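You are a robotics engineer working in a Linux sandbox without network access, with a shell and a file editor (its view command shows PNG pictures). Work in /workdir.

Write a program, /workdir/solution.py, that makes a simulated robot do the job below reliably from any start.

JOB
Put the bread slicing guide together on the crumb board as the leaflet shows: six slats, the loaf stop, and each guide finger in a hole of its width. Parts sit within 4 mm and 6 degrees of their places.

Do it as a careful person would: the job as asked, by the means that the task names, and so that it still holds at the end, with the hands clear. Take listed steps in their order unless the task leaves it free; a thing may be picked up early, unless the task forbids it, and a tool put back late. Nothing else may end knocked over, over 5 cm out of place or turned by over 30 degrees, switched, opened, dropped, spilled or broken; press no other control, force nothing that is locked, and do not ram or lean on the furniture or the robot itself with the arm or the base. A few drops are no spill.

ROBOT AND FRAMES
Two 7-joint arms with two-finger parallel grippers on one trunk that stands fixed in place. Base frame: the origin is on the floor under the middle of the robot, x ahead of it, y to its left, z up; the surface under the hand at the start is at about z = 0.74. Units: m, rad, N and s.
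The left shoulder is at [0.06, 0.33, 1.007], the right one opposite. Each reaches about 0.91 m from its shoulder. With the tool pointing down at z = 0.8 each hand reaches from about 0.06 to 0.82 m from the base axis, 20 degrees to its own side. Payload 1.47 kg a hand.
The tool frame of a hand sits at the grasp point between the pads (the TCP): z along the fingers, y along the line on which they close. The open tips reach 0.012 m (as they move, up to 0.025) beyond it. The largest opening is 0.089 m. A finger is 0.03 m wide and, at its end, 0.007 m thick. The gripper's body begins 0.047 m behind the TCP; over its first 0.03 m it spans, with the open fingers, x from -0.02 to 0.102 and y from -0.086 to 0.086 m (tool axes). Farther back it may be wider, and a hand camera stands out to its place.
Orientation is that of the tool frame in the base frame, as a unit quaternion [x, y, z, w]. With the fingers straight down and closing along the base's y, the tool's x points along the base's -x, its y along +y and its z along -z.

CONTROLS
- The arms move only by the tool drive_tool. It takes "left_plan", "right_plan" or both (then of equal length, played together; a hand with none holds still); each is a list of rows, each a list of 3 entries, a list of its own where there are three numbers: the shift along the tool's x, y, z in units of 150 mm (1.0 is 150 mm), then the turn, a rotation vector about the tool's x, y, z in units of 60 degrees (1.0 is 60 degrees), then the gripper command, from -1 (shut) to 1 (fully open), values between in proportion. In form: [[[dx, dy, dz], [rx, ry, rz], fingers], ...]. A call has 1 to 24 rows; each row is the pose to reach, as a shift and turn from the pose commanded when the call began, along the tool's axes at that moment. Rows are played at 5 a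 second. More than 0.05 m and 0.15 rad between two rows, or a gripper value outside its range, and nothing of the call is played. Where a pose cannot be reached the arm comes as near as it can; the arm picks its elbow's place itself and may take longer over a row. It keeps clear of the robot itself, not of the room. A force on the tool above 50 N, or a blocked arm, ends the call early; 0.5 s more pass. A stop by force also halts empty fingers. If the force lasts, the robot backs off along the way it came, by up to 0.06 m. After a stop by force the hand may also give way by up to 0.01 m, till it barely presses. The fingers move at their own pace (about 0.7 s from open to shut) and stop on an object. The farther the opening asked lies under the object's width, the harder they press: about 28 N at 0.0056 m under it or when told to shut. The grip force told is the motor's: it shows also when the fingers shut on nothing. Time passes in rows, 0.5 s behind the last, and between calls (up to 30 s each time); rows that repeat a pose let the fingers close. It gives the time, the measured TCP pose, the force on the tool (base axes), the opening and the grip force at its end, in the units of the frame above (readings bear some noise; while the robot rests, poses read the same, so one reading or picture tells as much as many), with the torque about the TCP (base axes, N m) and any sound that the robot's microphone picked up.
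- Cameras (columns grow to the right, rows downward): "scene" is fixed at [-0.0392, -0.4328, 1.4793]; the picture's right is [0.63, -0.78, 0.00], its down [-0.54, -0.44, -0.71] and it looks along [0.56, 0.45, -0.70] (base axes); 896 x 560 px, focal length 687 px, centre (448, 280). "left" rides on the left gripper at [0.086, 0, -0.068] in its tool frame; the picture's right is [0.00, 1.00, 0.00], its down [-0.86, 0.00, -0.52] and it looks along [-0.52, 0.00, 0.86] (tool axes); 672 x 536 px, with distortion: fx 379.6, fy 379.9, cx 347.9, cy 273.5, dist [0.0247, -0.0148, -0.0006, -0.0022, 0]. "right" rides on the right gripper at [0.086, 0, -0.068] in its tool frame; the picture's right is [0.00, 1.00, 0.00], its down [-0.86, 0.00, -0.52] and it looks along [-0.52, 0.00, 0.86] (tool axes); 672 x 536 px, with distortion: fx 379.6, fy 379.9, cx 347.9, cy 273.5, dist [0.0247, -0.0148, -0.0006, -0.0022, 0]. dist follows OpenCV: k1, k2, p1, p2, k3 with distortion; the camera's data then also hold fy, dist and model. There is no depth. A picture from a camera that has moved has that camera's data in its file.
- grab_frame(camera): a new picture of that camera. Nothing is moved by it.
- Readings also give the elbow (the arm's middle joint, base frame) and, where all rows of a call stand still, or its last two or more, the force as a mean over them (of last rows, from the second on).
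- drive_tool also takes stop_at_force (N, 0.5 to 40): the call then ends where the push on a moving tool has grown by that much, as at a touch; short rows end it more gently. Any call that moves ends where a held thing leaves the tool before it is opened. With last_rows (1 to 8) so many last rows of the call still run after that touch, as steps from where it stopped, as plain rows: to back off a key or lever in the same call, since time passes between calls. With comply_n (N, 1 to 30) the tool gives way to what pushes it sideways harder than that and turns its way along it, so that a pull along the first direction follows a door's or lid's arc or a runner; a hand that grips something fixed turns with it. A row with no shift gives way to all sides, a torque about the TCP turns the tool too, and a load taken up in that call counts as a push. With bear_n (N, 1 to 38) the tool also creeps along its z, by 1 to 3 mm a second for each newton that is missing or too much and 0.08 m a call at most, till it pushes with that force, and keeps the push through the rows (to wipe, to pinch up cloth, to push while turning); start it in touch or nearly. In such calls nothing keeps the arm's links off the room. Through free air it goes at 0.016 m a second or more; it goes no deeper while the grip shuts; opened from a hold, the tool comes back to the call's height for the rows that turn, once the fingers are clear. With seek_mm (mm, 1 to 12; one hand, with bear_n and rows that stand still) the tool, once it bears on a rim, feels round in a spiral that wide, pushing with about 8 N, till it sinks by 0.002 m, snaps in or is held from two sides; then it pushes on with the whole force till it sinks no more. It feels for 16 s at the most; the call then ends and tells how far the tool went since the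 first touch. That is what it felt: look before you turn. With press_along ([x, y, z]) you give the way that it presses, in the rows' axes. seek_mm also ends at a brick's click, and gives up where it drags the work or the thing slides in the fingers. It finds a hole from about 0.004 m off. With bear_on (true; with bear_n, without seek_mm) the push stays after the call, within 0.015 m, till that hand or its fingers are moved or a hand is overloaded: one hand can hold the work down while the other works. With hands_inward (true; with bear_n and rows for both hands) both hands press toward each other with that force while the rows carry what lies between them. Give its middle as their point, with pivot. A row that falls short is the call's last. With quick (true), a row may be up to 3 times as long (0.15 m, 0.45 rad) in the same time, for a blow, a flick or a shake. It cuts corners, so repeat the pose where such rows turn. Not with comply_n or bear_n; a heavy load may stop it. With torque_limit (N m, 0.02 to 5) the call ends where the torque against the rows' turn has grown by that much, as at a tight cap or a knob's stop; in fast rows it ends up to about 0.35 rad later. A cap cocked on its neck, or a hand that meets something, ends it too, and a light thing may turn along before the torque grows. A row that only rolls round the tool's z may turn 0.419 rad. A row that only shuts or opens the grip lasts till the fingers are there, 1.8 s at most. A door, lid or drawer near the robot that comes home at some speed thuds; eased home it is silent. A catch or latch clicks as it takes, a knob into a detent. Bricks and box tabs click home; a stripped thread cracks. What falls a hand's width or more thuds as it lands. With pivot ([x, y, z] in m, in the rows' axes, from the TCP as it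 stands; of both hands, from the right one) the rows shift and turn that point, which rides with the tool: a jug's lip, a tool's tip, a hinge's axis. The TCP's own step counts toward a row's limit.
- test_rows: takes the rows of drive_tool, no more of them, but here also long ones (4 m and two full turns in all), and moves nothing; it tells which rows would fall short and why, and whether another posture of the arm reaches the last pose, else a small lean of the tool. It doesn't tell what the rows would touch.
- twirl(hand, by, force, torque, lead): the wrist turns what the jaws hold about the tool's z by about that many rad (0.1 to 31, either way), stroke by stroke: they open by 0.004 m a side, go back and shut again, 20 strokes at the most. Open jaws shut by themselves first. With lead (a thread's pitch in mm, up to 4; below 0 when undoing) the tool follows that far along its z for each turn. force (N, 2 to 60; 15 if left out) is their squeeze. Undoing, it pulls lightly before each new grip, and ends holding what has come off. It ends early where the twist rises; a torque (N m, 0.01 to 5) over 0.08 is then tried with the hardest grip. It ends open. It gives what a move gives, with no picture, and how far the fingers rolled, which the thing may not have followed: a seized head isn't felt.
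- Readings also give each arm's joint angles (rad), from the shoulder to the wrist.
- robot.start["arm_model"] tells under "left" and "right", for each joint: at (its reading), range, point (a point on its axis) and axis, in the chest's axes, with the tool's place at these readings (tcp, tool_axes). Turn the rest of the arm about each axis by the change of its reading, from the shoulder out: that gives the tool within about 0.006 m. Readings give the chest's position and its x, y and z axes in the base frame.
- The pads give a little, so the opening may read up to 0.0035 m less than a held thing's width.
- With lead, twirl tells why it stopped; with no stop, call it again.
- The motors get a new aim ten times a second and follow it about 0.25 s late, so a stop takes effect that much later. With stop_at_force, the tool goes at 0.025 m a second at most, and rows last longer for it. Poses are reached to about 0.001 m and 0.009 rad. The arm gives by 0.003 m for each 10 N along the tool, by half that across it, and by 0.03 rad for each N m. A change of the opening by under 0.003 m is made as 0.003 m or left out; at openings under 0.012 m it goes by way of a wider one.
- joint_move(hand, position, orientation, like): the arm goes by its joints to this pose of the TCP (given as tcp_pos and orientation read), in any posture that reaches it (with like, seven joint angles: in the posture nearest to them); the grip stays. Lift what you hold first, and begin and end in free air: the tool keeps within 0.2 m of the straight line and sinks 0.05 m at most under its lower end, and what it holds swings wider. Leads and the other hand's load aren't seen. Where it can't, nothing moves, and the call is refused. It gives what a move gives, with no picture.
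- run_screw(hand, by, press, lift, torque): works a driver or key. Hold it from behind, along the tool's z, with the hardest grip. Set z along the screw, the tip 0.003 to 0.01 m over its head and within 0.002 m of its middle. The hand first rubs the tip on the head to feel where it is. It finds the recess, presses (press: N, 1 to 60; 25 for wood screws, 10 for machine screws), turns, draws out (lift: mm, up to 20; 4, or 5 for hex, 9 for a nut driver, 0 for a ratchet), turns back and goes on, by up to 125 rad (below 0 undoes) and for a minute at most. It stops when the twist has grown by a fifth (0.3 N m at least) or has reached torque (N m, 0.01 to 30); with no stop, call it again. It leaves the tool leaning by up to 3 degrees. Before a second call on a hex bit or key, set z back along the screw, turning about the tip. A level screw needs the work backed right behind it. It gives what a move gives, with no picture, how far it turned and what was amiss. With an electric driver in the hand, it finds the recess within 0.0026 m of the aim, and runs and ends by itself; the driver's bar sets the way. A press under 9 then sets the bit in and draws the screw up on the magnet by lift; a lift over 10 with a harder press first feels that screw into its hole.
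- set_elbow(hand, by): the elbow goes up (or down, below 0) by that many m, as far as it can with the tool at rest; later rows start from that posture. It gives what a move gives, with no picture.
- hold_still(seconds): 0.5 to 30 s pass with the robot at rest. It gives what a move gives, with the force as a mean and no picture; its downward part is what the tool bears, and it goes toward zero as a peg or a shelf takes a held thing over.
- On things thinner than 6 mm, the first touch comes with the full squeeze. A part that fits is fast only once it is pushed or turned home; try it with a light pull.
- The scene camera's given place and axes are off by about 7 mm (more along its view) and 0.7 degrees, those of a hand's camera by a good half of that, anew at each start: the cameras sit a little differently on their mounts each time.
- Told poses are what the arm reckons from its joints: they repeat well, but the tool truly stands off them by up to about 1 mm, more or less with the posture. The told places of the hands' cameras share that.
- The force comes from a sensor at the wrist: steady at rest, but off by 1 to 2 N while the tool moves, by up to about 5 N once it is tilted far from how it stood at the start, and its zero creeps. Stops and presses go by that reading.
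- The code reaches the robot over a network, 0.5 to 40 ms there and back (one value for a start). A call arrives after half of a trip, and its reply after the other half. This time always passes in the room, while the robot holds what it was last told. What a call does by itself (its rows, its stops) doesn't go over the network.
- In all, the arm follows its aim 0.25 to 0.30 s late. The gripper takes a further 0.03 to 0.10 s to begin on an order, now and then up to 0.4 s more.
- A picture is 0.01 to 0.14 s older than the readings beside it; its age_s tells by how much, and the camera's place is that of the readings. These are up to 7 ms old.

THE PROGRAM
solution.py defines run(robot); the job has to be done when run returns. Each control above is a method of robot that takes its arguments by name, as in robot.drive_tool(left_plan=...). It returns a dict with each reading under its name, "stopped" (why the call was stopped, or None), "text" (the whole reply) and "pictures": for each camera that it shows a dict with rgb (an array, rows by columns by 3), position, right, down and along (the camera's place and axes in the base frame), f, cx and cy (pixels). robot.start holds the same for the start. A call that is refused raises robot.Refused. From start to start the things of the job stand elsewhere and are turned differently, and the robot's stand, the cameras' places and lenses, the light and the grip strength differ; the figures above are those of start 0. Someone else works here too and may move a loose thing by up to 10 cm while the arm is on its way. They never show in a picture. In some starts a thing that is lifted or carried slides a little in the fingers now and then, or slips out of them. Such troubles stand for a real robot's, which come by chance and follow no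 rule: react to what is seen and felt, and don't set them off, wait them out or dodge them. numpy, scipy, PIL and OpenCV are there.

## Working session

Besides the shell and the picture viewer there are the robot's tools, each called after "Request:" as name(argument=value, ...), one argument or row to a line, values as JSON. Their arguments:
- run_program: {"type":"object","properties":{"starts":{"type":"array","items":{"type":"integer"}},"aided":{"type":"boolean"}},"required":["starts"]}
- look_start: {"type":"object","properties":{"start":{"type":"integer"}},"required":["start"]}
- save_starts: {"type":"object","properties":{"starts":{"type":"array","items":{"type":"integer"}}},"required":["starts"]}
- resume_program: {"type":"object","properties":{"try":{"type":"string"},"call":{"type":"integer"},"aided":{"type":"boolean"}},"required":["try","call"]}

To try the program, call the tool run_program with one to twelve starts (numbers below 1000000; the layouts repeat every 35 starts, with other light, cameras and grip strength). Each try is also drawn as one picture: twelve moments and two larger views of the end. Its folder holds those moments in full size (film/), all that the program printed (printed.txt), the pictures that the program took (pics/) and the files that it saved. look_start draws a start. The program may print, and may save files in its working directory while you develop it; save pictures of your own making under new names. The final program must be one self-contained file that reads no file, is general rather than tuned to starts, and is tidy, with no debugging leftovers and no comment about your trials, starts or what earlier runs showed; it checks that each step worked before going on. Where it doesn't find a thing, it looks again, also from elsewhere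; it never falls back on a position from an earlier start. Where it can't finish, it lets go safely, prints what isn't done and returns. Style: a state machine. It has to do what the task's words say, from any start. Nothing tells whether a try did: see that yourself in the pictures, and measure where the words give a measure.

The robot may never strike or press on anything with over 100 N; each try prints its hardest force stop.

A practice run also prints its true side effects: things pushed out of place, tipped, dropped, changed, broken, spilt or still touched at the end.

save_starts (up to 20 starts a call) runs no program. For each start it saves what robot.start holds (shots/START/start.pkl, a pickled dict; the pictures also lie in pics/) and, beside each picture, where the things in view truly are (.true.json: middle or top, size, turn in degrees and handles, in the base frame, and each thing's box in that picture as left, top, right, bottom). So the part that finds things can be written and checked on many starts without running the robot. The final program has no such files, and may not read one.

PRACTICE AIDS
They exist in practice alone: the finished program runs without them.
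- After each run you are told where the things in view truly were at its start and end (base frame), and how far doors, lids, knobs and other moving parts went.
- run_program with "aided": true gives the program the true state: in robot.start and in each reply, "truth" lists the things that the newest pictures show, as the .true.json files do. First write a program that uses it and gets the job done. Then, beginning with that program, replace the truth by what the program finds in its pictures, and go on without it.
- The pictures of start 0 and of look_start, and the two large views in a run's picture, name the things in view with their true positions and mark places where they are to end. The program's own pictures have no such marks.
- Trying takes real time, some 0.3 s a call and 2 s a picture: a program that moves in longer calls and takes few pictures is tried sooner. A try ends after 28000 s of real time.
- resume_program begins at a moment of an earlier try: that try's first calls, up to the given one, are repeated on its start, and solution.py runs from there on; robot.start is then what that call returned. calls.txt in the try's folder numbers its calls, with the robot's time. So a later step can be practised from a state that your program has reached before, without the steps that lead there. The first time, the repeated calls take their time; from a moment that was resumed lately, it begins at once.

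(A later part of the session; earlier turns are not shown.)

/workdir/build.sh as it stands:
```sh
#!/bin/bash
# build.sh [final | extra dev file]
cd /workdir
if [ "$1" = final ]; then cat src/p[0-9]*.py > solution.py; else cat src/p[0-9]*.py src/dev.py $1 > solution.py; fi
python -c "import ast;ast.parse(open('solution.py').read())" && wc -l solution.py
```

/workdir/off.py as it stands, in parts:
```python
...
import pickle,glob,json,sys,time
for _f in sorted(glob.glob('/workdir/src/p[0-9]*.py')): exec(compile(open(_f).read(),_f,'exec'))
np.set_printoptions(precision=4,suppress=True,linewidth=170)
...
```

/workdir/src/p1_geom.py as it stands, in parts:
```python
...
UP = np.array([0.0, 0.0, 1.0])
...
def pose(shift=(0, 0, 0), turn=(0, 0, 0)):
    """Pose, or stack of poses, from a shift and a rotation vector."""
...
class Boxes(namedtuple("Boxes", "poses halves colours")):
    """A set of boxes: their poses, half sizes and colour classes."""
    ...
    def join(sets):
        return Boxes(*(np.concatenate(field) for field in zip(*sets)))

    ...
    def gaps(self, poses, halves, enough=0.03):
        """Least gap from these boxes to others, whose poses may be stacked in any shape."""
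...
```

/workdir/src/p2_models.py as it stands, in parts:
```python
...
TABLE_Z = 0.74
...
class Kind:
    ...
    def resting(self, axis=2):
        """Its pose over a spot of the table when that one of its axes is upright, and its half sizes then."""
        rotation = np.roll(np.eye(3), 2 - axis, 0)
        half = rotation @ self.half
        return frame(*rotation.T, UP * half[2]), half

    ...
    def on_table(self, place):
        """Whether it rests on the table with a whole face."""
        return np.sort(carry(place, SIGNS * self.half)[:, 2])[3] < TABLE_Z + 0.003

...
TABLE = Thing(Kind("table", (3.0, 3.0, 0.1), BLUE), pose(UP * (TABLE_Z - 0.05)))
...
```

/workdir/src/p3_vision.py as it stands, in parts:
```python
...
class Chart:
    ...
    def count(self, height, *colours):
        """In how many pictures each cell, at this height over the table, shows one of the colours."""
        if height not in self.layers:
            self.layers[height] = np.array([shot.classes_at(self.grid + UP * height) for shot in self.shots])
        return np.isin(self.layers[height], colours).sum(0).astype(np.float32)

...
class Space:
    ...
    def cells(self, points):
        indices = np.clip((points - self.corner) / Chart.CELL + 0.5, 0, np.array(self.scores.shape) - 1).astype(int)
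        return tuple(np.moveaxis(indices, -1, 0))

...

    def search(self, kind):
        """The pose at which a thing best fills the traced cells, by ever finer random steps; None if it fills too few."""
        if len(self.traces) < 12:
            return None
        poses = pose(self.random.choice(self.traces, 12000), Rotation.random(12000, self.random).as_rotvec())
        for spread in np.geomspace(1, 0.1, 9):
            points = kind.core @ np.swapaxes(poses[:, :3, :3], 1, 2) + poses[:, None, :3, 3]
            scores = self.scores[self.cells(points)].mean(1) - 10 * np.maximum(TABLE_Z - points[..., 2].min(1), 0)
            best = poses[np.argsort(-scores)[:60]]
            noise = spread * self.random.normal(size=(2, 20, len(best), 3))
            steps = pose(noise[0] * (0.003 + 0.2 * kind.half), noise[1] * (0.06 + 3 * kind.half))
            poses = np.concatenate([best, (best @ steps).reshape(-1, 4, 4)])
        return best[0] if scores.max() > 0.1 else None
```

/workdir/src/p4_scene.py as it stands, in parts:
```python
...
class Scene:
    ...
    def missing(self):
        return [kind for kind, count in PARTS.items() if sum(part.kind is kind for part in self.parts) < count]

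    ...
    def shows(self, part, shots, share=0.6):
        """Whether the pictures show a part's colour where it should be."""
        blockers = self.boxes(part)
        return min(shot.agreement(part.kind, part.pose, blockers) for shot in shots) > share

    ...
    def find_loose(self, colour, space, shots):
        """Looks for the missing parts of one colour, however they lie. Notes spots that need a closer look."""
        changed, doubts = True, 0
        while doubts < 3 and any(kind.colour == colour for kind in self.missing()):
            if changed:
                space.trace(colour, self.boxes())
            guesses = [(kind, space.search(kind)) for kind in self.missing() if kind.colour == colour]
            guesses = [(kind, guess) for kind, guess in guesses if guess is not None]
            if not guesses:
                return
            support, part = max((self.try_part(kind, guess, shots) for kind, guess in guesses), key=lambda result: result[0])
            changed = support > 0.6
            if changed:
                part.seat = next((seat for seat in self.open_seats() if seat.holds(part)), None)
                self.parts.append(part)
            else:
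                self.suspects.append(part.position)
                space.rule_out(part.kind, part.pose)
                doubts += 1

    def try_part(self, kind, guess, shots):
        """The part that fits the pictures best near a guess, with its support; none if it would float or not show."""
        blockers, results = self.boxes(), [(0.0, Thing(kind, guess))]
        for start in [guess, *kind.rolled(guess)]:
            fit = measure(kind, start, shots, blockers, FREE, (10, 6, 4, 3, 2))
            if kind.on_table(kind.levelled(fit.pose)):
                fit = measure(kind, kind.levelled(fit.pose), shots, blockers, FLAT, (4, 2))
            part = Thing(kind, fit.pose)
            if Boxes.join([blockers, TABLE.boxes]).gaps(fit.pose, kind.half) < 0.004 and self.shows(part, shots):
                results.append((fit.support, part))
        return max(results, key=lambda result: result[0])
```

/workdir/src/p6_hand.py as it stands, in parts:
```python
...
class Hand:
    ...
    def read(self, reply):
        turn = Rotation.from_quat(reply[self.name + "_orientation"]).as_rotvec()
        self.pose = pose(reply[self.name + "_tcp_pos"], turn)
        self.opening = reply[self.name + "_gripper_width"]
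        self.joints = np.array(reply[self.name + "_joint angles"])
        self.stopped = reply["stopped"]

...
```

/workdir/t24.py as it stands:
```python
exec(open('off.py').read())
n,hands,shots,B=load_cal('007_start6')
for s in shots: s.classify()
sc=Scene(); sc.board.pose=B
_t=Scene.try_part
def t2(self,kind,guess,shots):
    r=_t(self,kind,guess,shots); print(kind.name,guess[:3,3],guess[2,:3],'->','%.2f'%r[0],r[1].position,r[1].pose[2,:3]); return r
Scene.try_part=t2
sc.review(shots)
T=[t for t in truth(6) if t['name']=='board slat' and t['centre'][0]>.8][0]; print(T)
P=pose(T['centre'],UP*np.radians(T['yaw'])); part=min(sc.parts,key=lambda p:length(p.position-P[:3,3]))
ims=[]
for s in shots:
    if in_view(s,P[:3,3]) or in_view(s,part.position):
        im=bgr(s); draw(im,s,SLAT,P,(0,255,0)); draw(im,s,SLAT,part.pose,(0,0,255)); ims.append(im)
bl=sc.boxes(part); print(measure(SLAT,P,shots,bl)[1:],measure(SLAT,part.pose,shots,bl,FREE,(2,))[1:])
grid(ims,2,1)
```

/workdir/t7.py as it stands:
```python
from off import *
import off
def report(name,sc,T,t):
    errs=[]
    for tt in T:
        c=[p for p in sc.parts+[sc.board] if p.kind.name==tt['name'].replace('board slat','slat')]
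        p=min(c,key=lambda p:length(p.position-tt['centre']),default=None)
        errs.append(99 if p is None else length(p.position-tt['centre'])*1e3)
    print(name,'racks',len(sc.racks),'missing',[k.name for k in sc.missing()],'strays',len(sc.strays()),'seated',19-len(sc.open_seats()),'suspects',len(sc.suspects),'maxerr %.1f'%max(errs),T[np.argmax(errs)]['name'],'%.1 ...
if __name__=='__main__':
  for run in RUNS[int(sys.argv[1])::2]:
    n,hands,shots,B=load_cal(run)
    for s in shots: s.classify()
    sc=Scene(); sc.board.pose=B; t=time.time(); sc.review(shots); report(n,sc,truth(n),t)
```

View /workdir/pics/r.png

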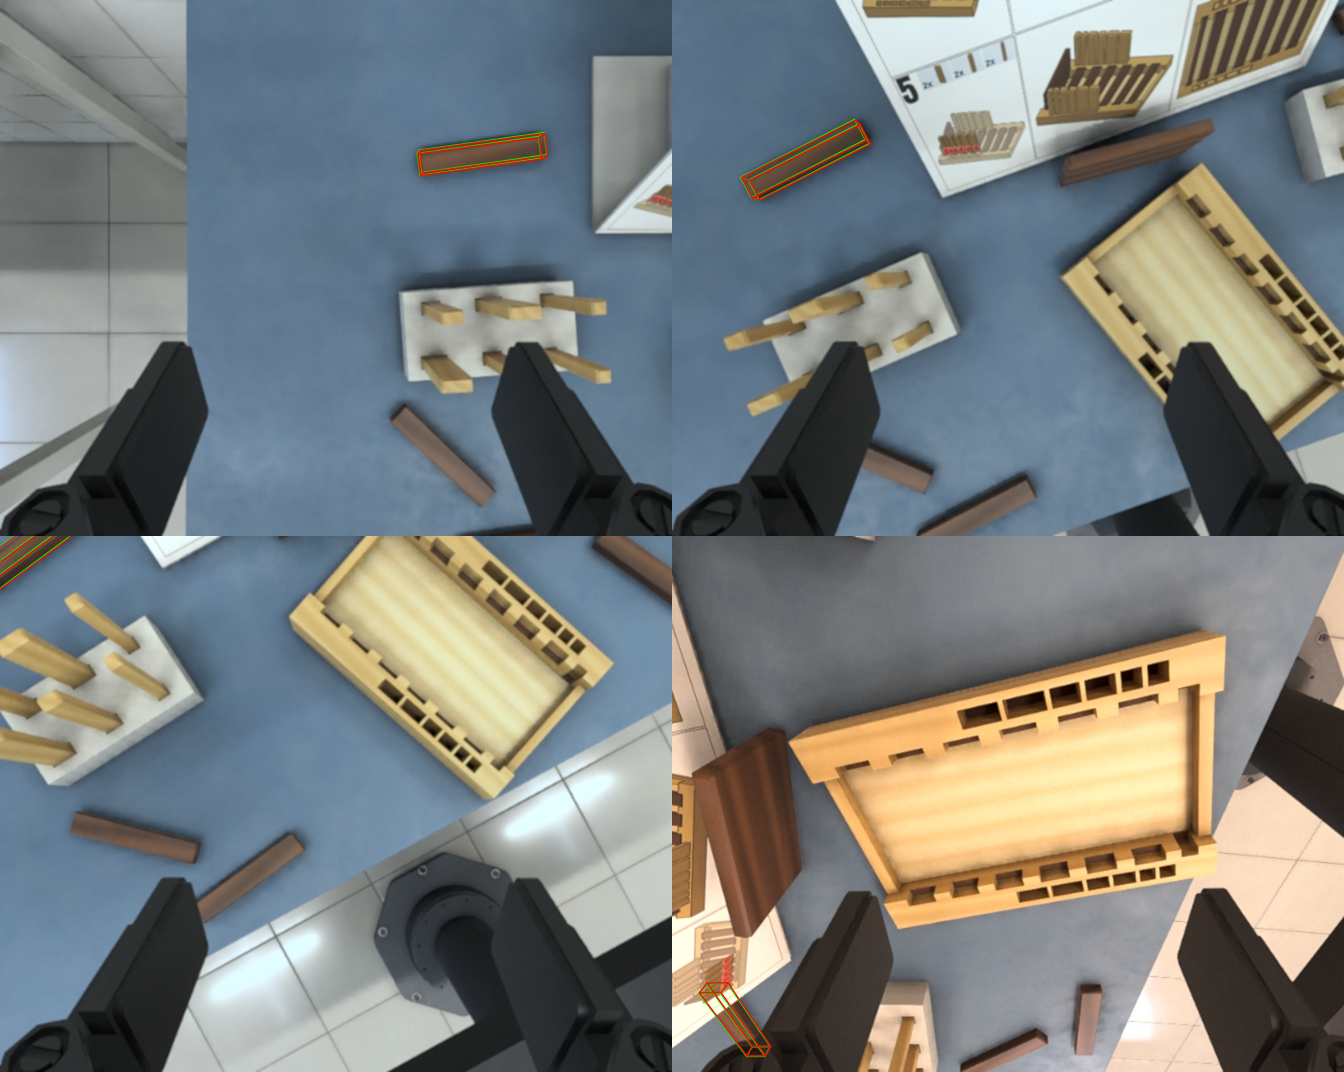

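```bash
cd /workdir && sed -i "s/t\['centre'\]\[0\]>.8\]/t['centre'][0]>.8 and t['centre'][1]<0]/" t24.py && python t24.py | tail -2
```

```text
{'name': 'board slat', 'centre': [0.85, -0.383, 0.746], 'size': [0.024, 0.135, 0.012], 'yaw': 11.0, 'tilt': 0, 'foot_top_z': [0.74, 0.752], 'box': [273, 426, 354, 453]}
(np.float64(116.22222222222223), np.float64(122.0)) (np.float64(68.71428571428572), np.float64(94.99999999999999))
```

View /workdir/pics/r.png

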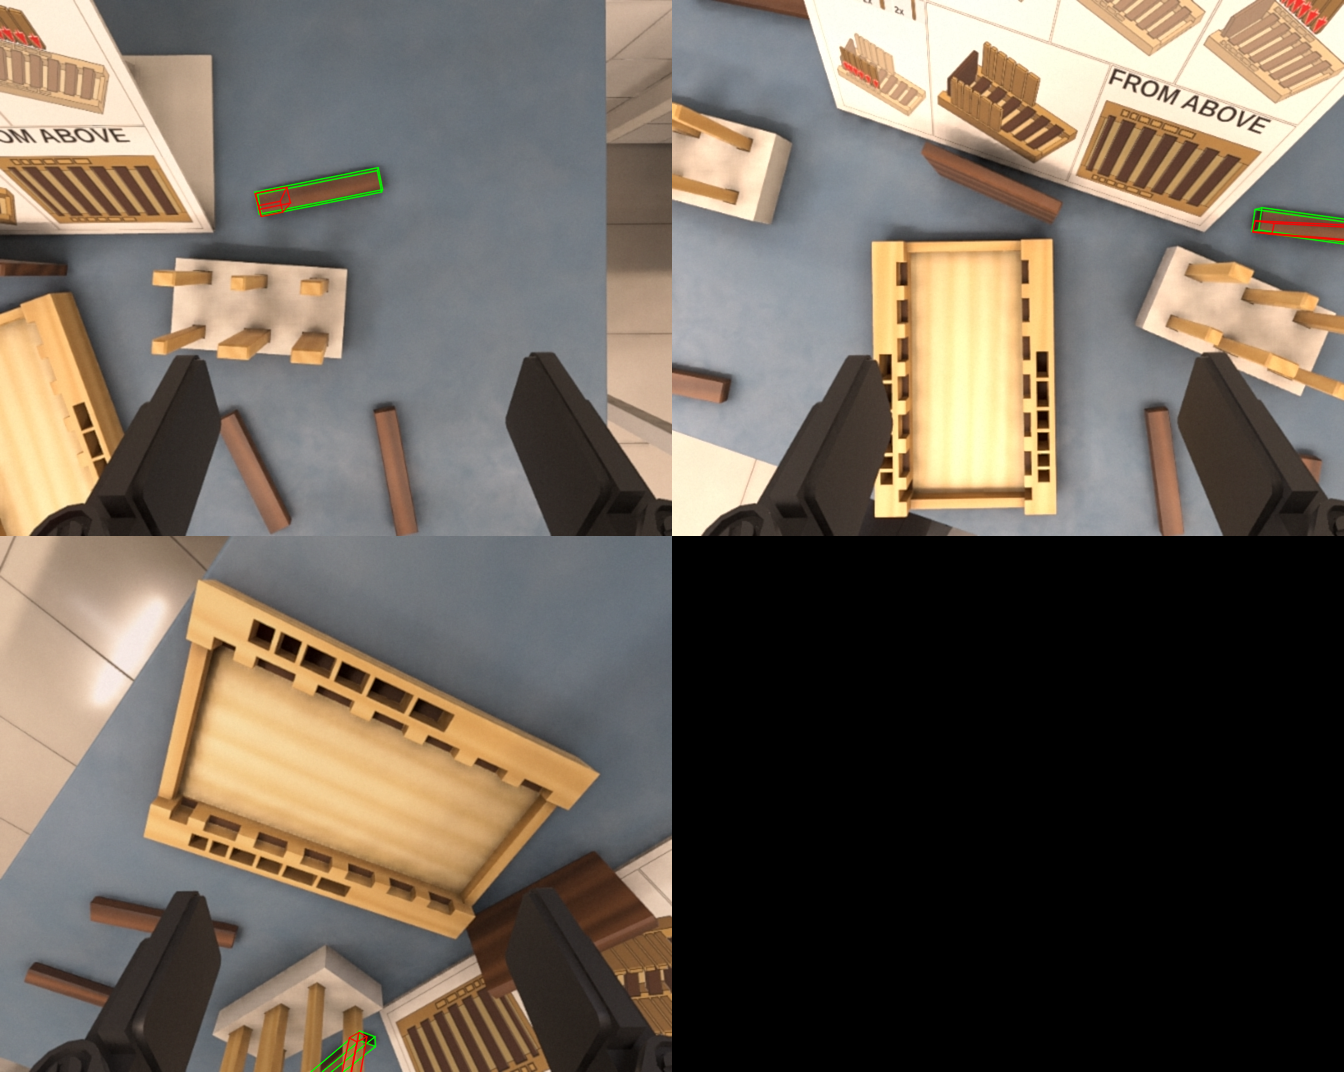

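```bash
cd /workdir && cat > ed.py <<'E'
def sub(p,a,b):
    s=open(p).read(); assert s.count(a)==1,(p,a,s.count(a)); open(p,'w').write(s.replace(a,b))
def between(p,a,b,new):
    s=open(p).read(); i=s.index(a); j=s.index(b,i) if b else len(s); open(p,'w').write(s[:i]+new+s[j:])
P1,P2,P3,P4,P5,P6,P7=sorted(__import__('glob').glob('/workdir/src/p[0-9]*.py')); DEV='/workdir/src/dev.py'
E
python - <<'E'
from ed import *
between(P3,'    def search(self, kind):',None,'''    def search(self, kind, level):
        """The pose at which a thing best fills the traced cells, by ever finer random steps; None if it fills too few.

        With level, only poses are tried at which it rests on the table with a face.
        """
        if len(self.traces) < 12:
            return None
        if level:
            spots = self.random.choice(self.traces, 1500) * [1, 1, 0] + UP * TABLE_Z
            floors = pose(spots, np.outer(self.random.uniform(0, np.pi, len(spots)), UP))
            poses = np.concatenate([floors @ kind.resting(axis)[0] for axis in range(3)])
        else:
            poses = pose(self.random.choice(self.traces, 12000), Rotation.random(12000, self.random).as_rotvec())
        for spread in np.geomspace(1, 0.1, 9):
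            points = kind.core @ np.swapaxes(poses[:, :3, :3], 1, 2) + poses[:, None, :3, 3]
            scores = self.scores[self.cells(points)].mean(1) - 10 * np.maximum(TABLE_Z - points[..., 2].min(1), 0)
            best = poses[np.argsort(-scores)[:60]]
            shifts, turns = spread * self.random.normal(size=(2, 20, len(best), 3))
            if level:
                upright = np.abs(best[:, 2, :3])
                shifts, turns = shifts * (1 - upright), turns * upright
            steps = pose(shifts * (0.003 + 0.2 * kind.half), turns * (0.06 + 3 * kind.half))
            poses = np.concatenate([best, (best @ steps).reshape(-1, 4, 4)])
        return best[0] if scores.max() > 0.1 else None
''')
between(P4,'            guesses = [(kind, space.search(kind))','            changed = support','''            results = []
            for level in (True, False):
                if all(support < 0.85 for support, _ in results):
                    guesses = [(kind, space.search(kind, level)) for kind in self.missing() if kind.colour == colour]
                    results += [self.try_part(kind, guess, shots) for kind, guess in guesses if guess is not None]
            if not results:
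                return
            support, part = max(results, key=lambda result: result[0])
''')
sub(P4,'''            if Boxes.join([blockers, TABLE.boxes]).gaps(fit.pose, kind.half) < 0.004 and self.shows(part, shots):''',
'''            if (kind.on_table(fit.pose) or blockers.gaps(fit.pose, kind.half) < 0.004) and self.shows(part, shots):''')
E
(python t7.py 0 & python t7.py 1; wait)
```

```text
1 racks 2 missing [] strays 0 seated 0 suspects 0 maxerr 0.9 medium guide finger 14.3 s
3 racks 2 missing [] strays 0 seated 0 suspects 0 maxerr 1.1 narrow guide finger 16.7 s
5 racks 2 missing [] strays 0 seated 0 suspects 0 maxerr 1.0 crumb board 17.2 s
6 racks 2 missing [] strays 0 seated 0 suspects 0 maxerr 1.1 medium guide finger 16.8 s
11 racks 2 missing [] strays 0 seated 0 suspects 0 maxerr 0.8 wide guide finger 14.5 s
14 racks 2 missing [] strays 0 seated 0 suspects 0 maxerr 1.0 board slat 14.9 s
16 racks 2 missing [] strays 0 seated 0 suspects 0 maxerr 1.4 medium guide finger 13.5 s
19 racks 2 missing [] strays 0 seated 0 suspects 0 maxerr 1.0 narrow guide finger 14.5 s
26 racks 2 missing [] strays 0 seated 0 suspects 0 maxerr 1.7 medium guide finger 15.6 s
29 racks 2 missing [] strays 0 seated 0 suspects 0 maxerr 0.9 narrow guide finger 13.4 s
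33 racks 2 missing [] strays 0 seated 0 suspects 0 maxerr 0.8 board slat 17.3 s
23 racks 2 missing [] strays 0 seated 0 suspects 0 maxerr 1.1 wide guide finger 16.1 s
```

```bash
cd /workdir && ./build.sh && (timeout 280 python mock.py 3 0.1 2>&1 | tail -8)
```

```text
1864 solution.py
calibrate: the pictures of the board do not agree
calibrate: the pictures of the board do not agree
calibrate: the pictures of the board do not agree
calibrate: the pictures of the board do not agree
calibrate: the pictures of the board do not agree
calibrate: the pictures of the board do not agree
Not done: slat (step 2), slat (step 2), slat (step 2), slat (step 2), slat (step 2), slat (step 2), loaf stop (step 3), narrow guide finger (step 4), narrow guide finger (step 4), medium guide finger (step 4), medium guide finger (step 4), wide guide finger (step 4), wide guide finger (step 4), narrow guide finger (step 5), narrow guide finger (step 5), medium guide finger (step 5), medium guide finger (step 5), wide guide finger (step 5), wide guide finger (step 5)
calls 435
```

```bash
cd /workdir && cat mock.py
```

```text
# kinematic smoke test of the state machine with stubbed perception and random faults: python mock.py START FAULT
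import sys; exec(open('/workdir/off.py').read())
n=int(sys.argv[1]); F=float(sys.argv[2]); rng=np.random.default_rng(n)
TS,_=true_scene(n)
class R(FakeRobot):
    def __init__(s): super().__init__(n); s.st=dict(s.start); s.calls=0
    def put(s,h,T):
        s.st[h+'_tcp_pos']=T[:3,3]; s.st[h+'_orientation']=Rotation.from_matrix(T[:3,:3]).as_quat(); H=job.hands[h=='right']
        s.st[h+'_joint angles']=H.posture(T).joints(H.side); s.st['stopped']=None; s.calls+=1; return s.st
    def joint_move(s,hand,position,orientation,like): return s.put(hand,pose(position,Rotation.from_quat(orientation).as_rotvec()))
    def drive_tool(s,stop_at_force=None,**k):
        (h,rows),=k.items(); h=h[:-5]; H=job.hands[h=='right']; assert len(rows)<=24
        P=pose([np.array(r[0])*.15 for r in rows],[np.array(r[1])*np.radians(60) for r in rows]); Q=np.concatenate([np.eye(4)[None],P]); d,a=difference(Q[:-1],Q[1:]); assert d.max()<.05 and a.max()<.15
        g=rows[-1][2]; w=(g+1)/2*MAX_OPENING
        if g==-1: w=job.move.width if H.opening>.005 and rng.random()>F/8 else 0
        s.st[h+'_gripper_width']=w; T=H.pose@P[-1]
        if stop_at_force==PUSH: T=shifted(T,UP*(.004 if rng.random()>F else .015))
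        r=s.put(h,T)
        if rng.random()<F/20: r['stopped']='fault'
        return r
class S:
    def __init__(s,h): s.tool=h.pose
    def classify(s): pass
Hand.look=lambda s,past_load=True:S(s)
measure=lambda kind,guess,*a,**k:Fit(guess,1 if rng.random()>F else 0,30)
Scene.shows=lambda *a:rng.random()>F/2
Chart=lambda shots:TS.chart
Scene.board_guesses=staticmethod(lambda c:[TS.board.pose])
calibration=lambda hands,g,s:(Fit(g,1,1),[np.eye(4)]*2)
def review(s,shots):
    if not s.racks: s.fixtures,s.racks,s.holes,s.parts,s.chart=TS.fixtures,TS.racks,TS.holes,TS.parts,TS.chart
    for k in s.missing():
        ax=rng.choice([0,1] if k in FINGERS else [0,2]); p=Thing(k,np.eye(4)); spots=s.chart.roomy_spots(.1)
        while True:
            p.pose=pose(spots[rng.integers(len(spots))],UP*rng.random()*3)@k.resting(ax)[0]
            if s.boxes().gaps(p.pose,k.half)>.01 and p.position[0]<.72: break
        s.parts.append(p); print('   dropped',k.name,ax,p.position)
Scene.review=review
_c=Job.choose
def choose(s):
    t=time.time(); r=_c(s); m=s.move
    if r.__name__=='approach' and (not m.seat.step or time.time()-t>5): print('   move',m.hand.name,m.part.kind.name,m.seat.step,m.seat.hold[1],'%.0fs'%(time.time()-t),flush=True)
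    return r
Job.choose=choose
job=Job(R()); job.run(); print('calls',job.robot.calls)
```

```bash
cd /workdir && sed -i 's/Fit(guess,1 if rng.random()>F else 0,30)/Fit(guess,30 if rng.random()>F else 0,30)/; s/Fit(g,1,1)/Fit(g,30,30)/; s/UP\*(.004 if rng.random()>F else .015))/UP*(.008 if rng.random()>F else .019))/; s/if rng.random()<F\/20: r/if rng.random()<F\/20 or stop_at_force==PUSH: r/' mock.py && (timeout 400 python mock.py 3 0.1 2>&1 | tail -22)
```

```text
look_closely: the right hand did not get there: fault
release: the slat has not stayed where it was put
release: the left hand did not get there: fault
release: the left hand did not get there: fault
release: the right hand did not get there: fault
The slicing guide is put together.
calls 624
```

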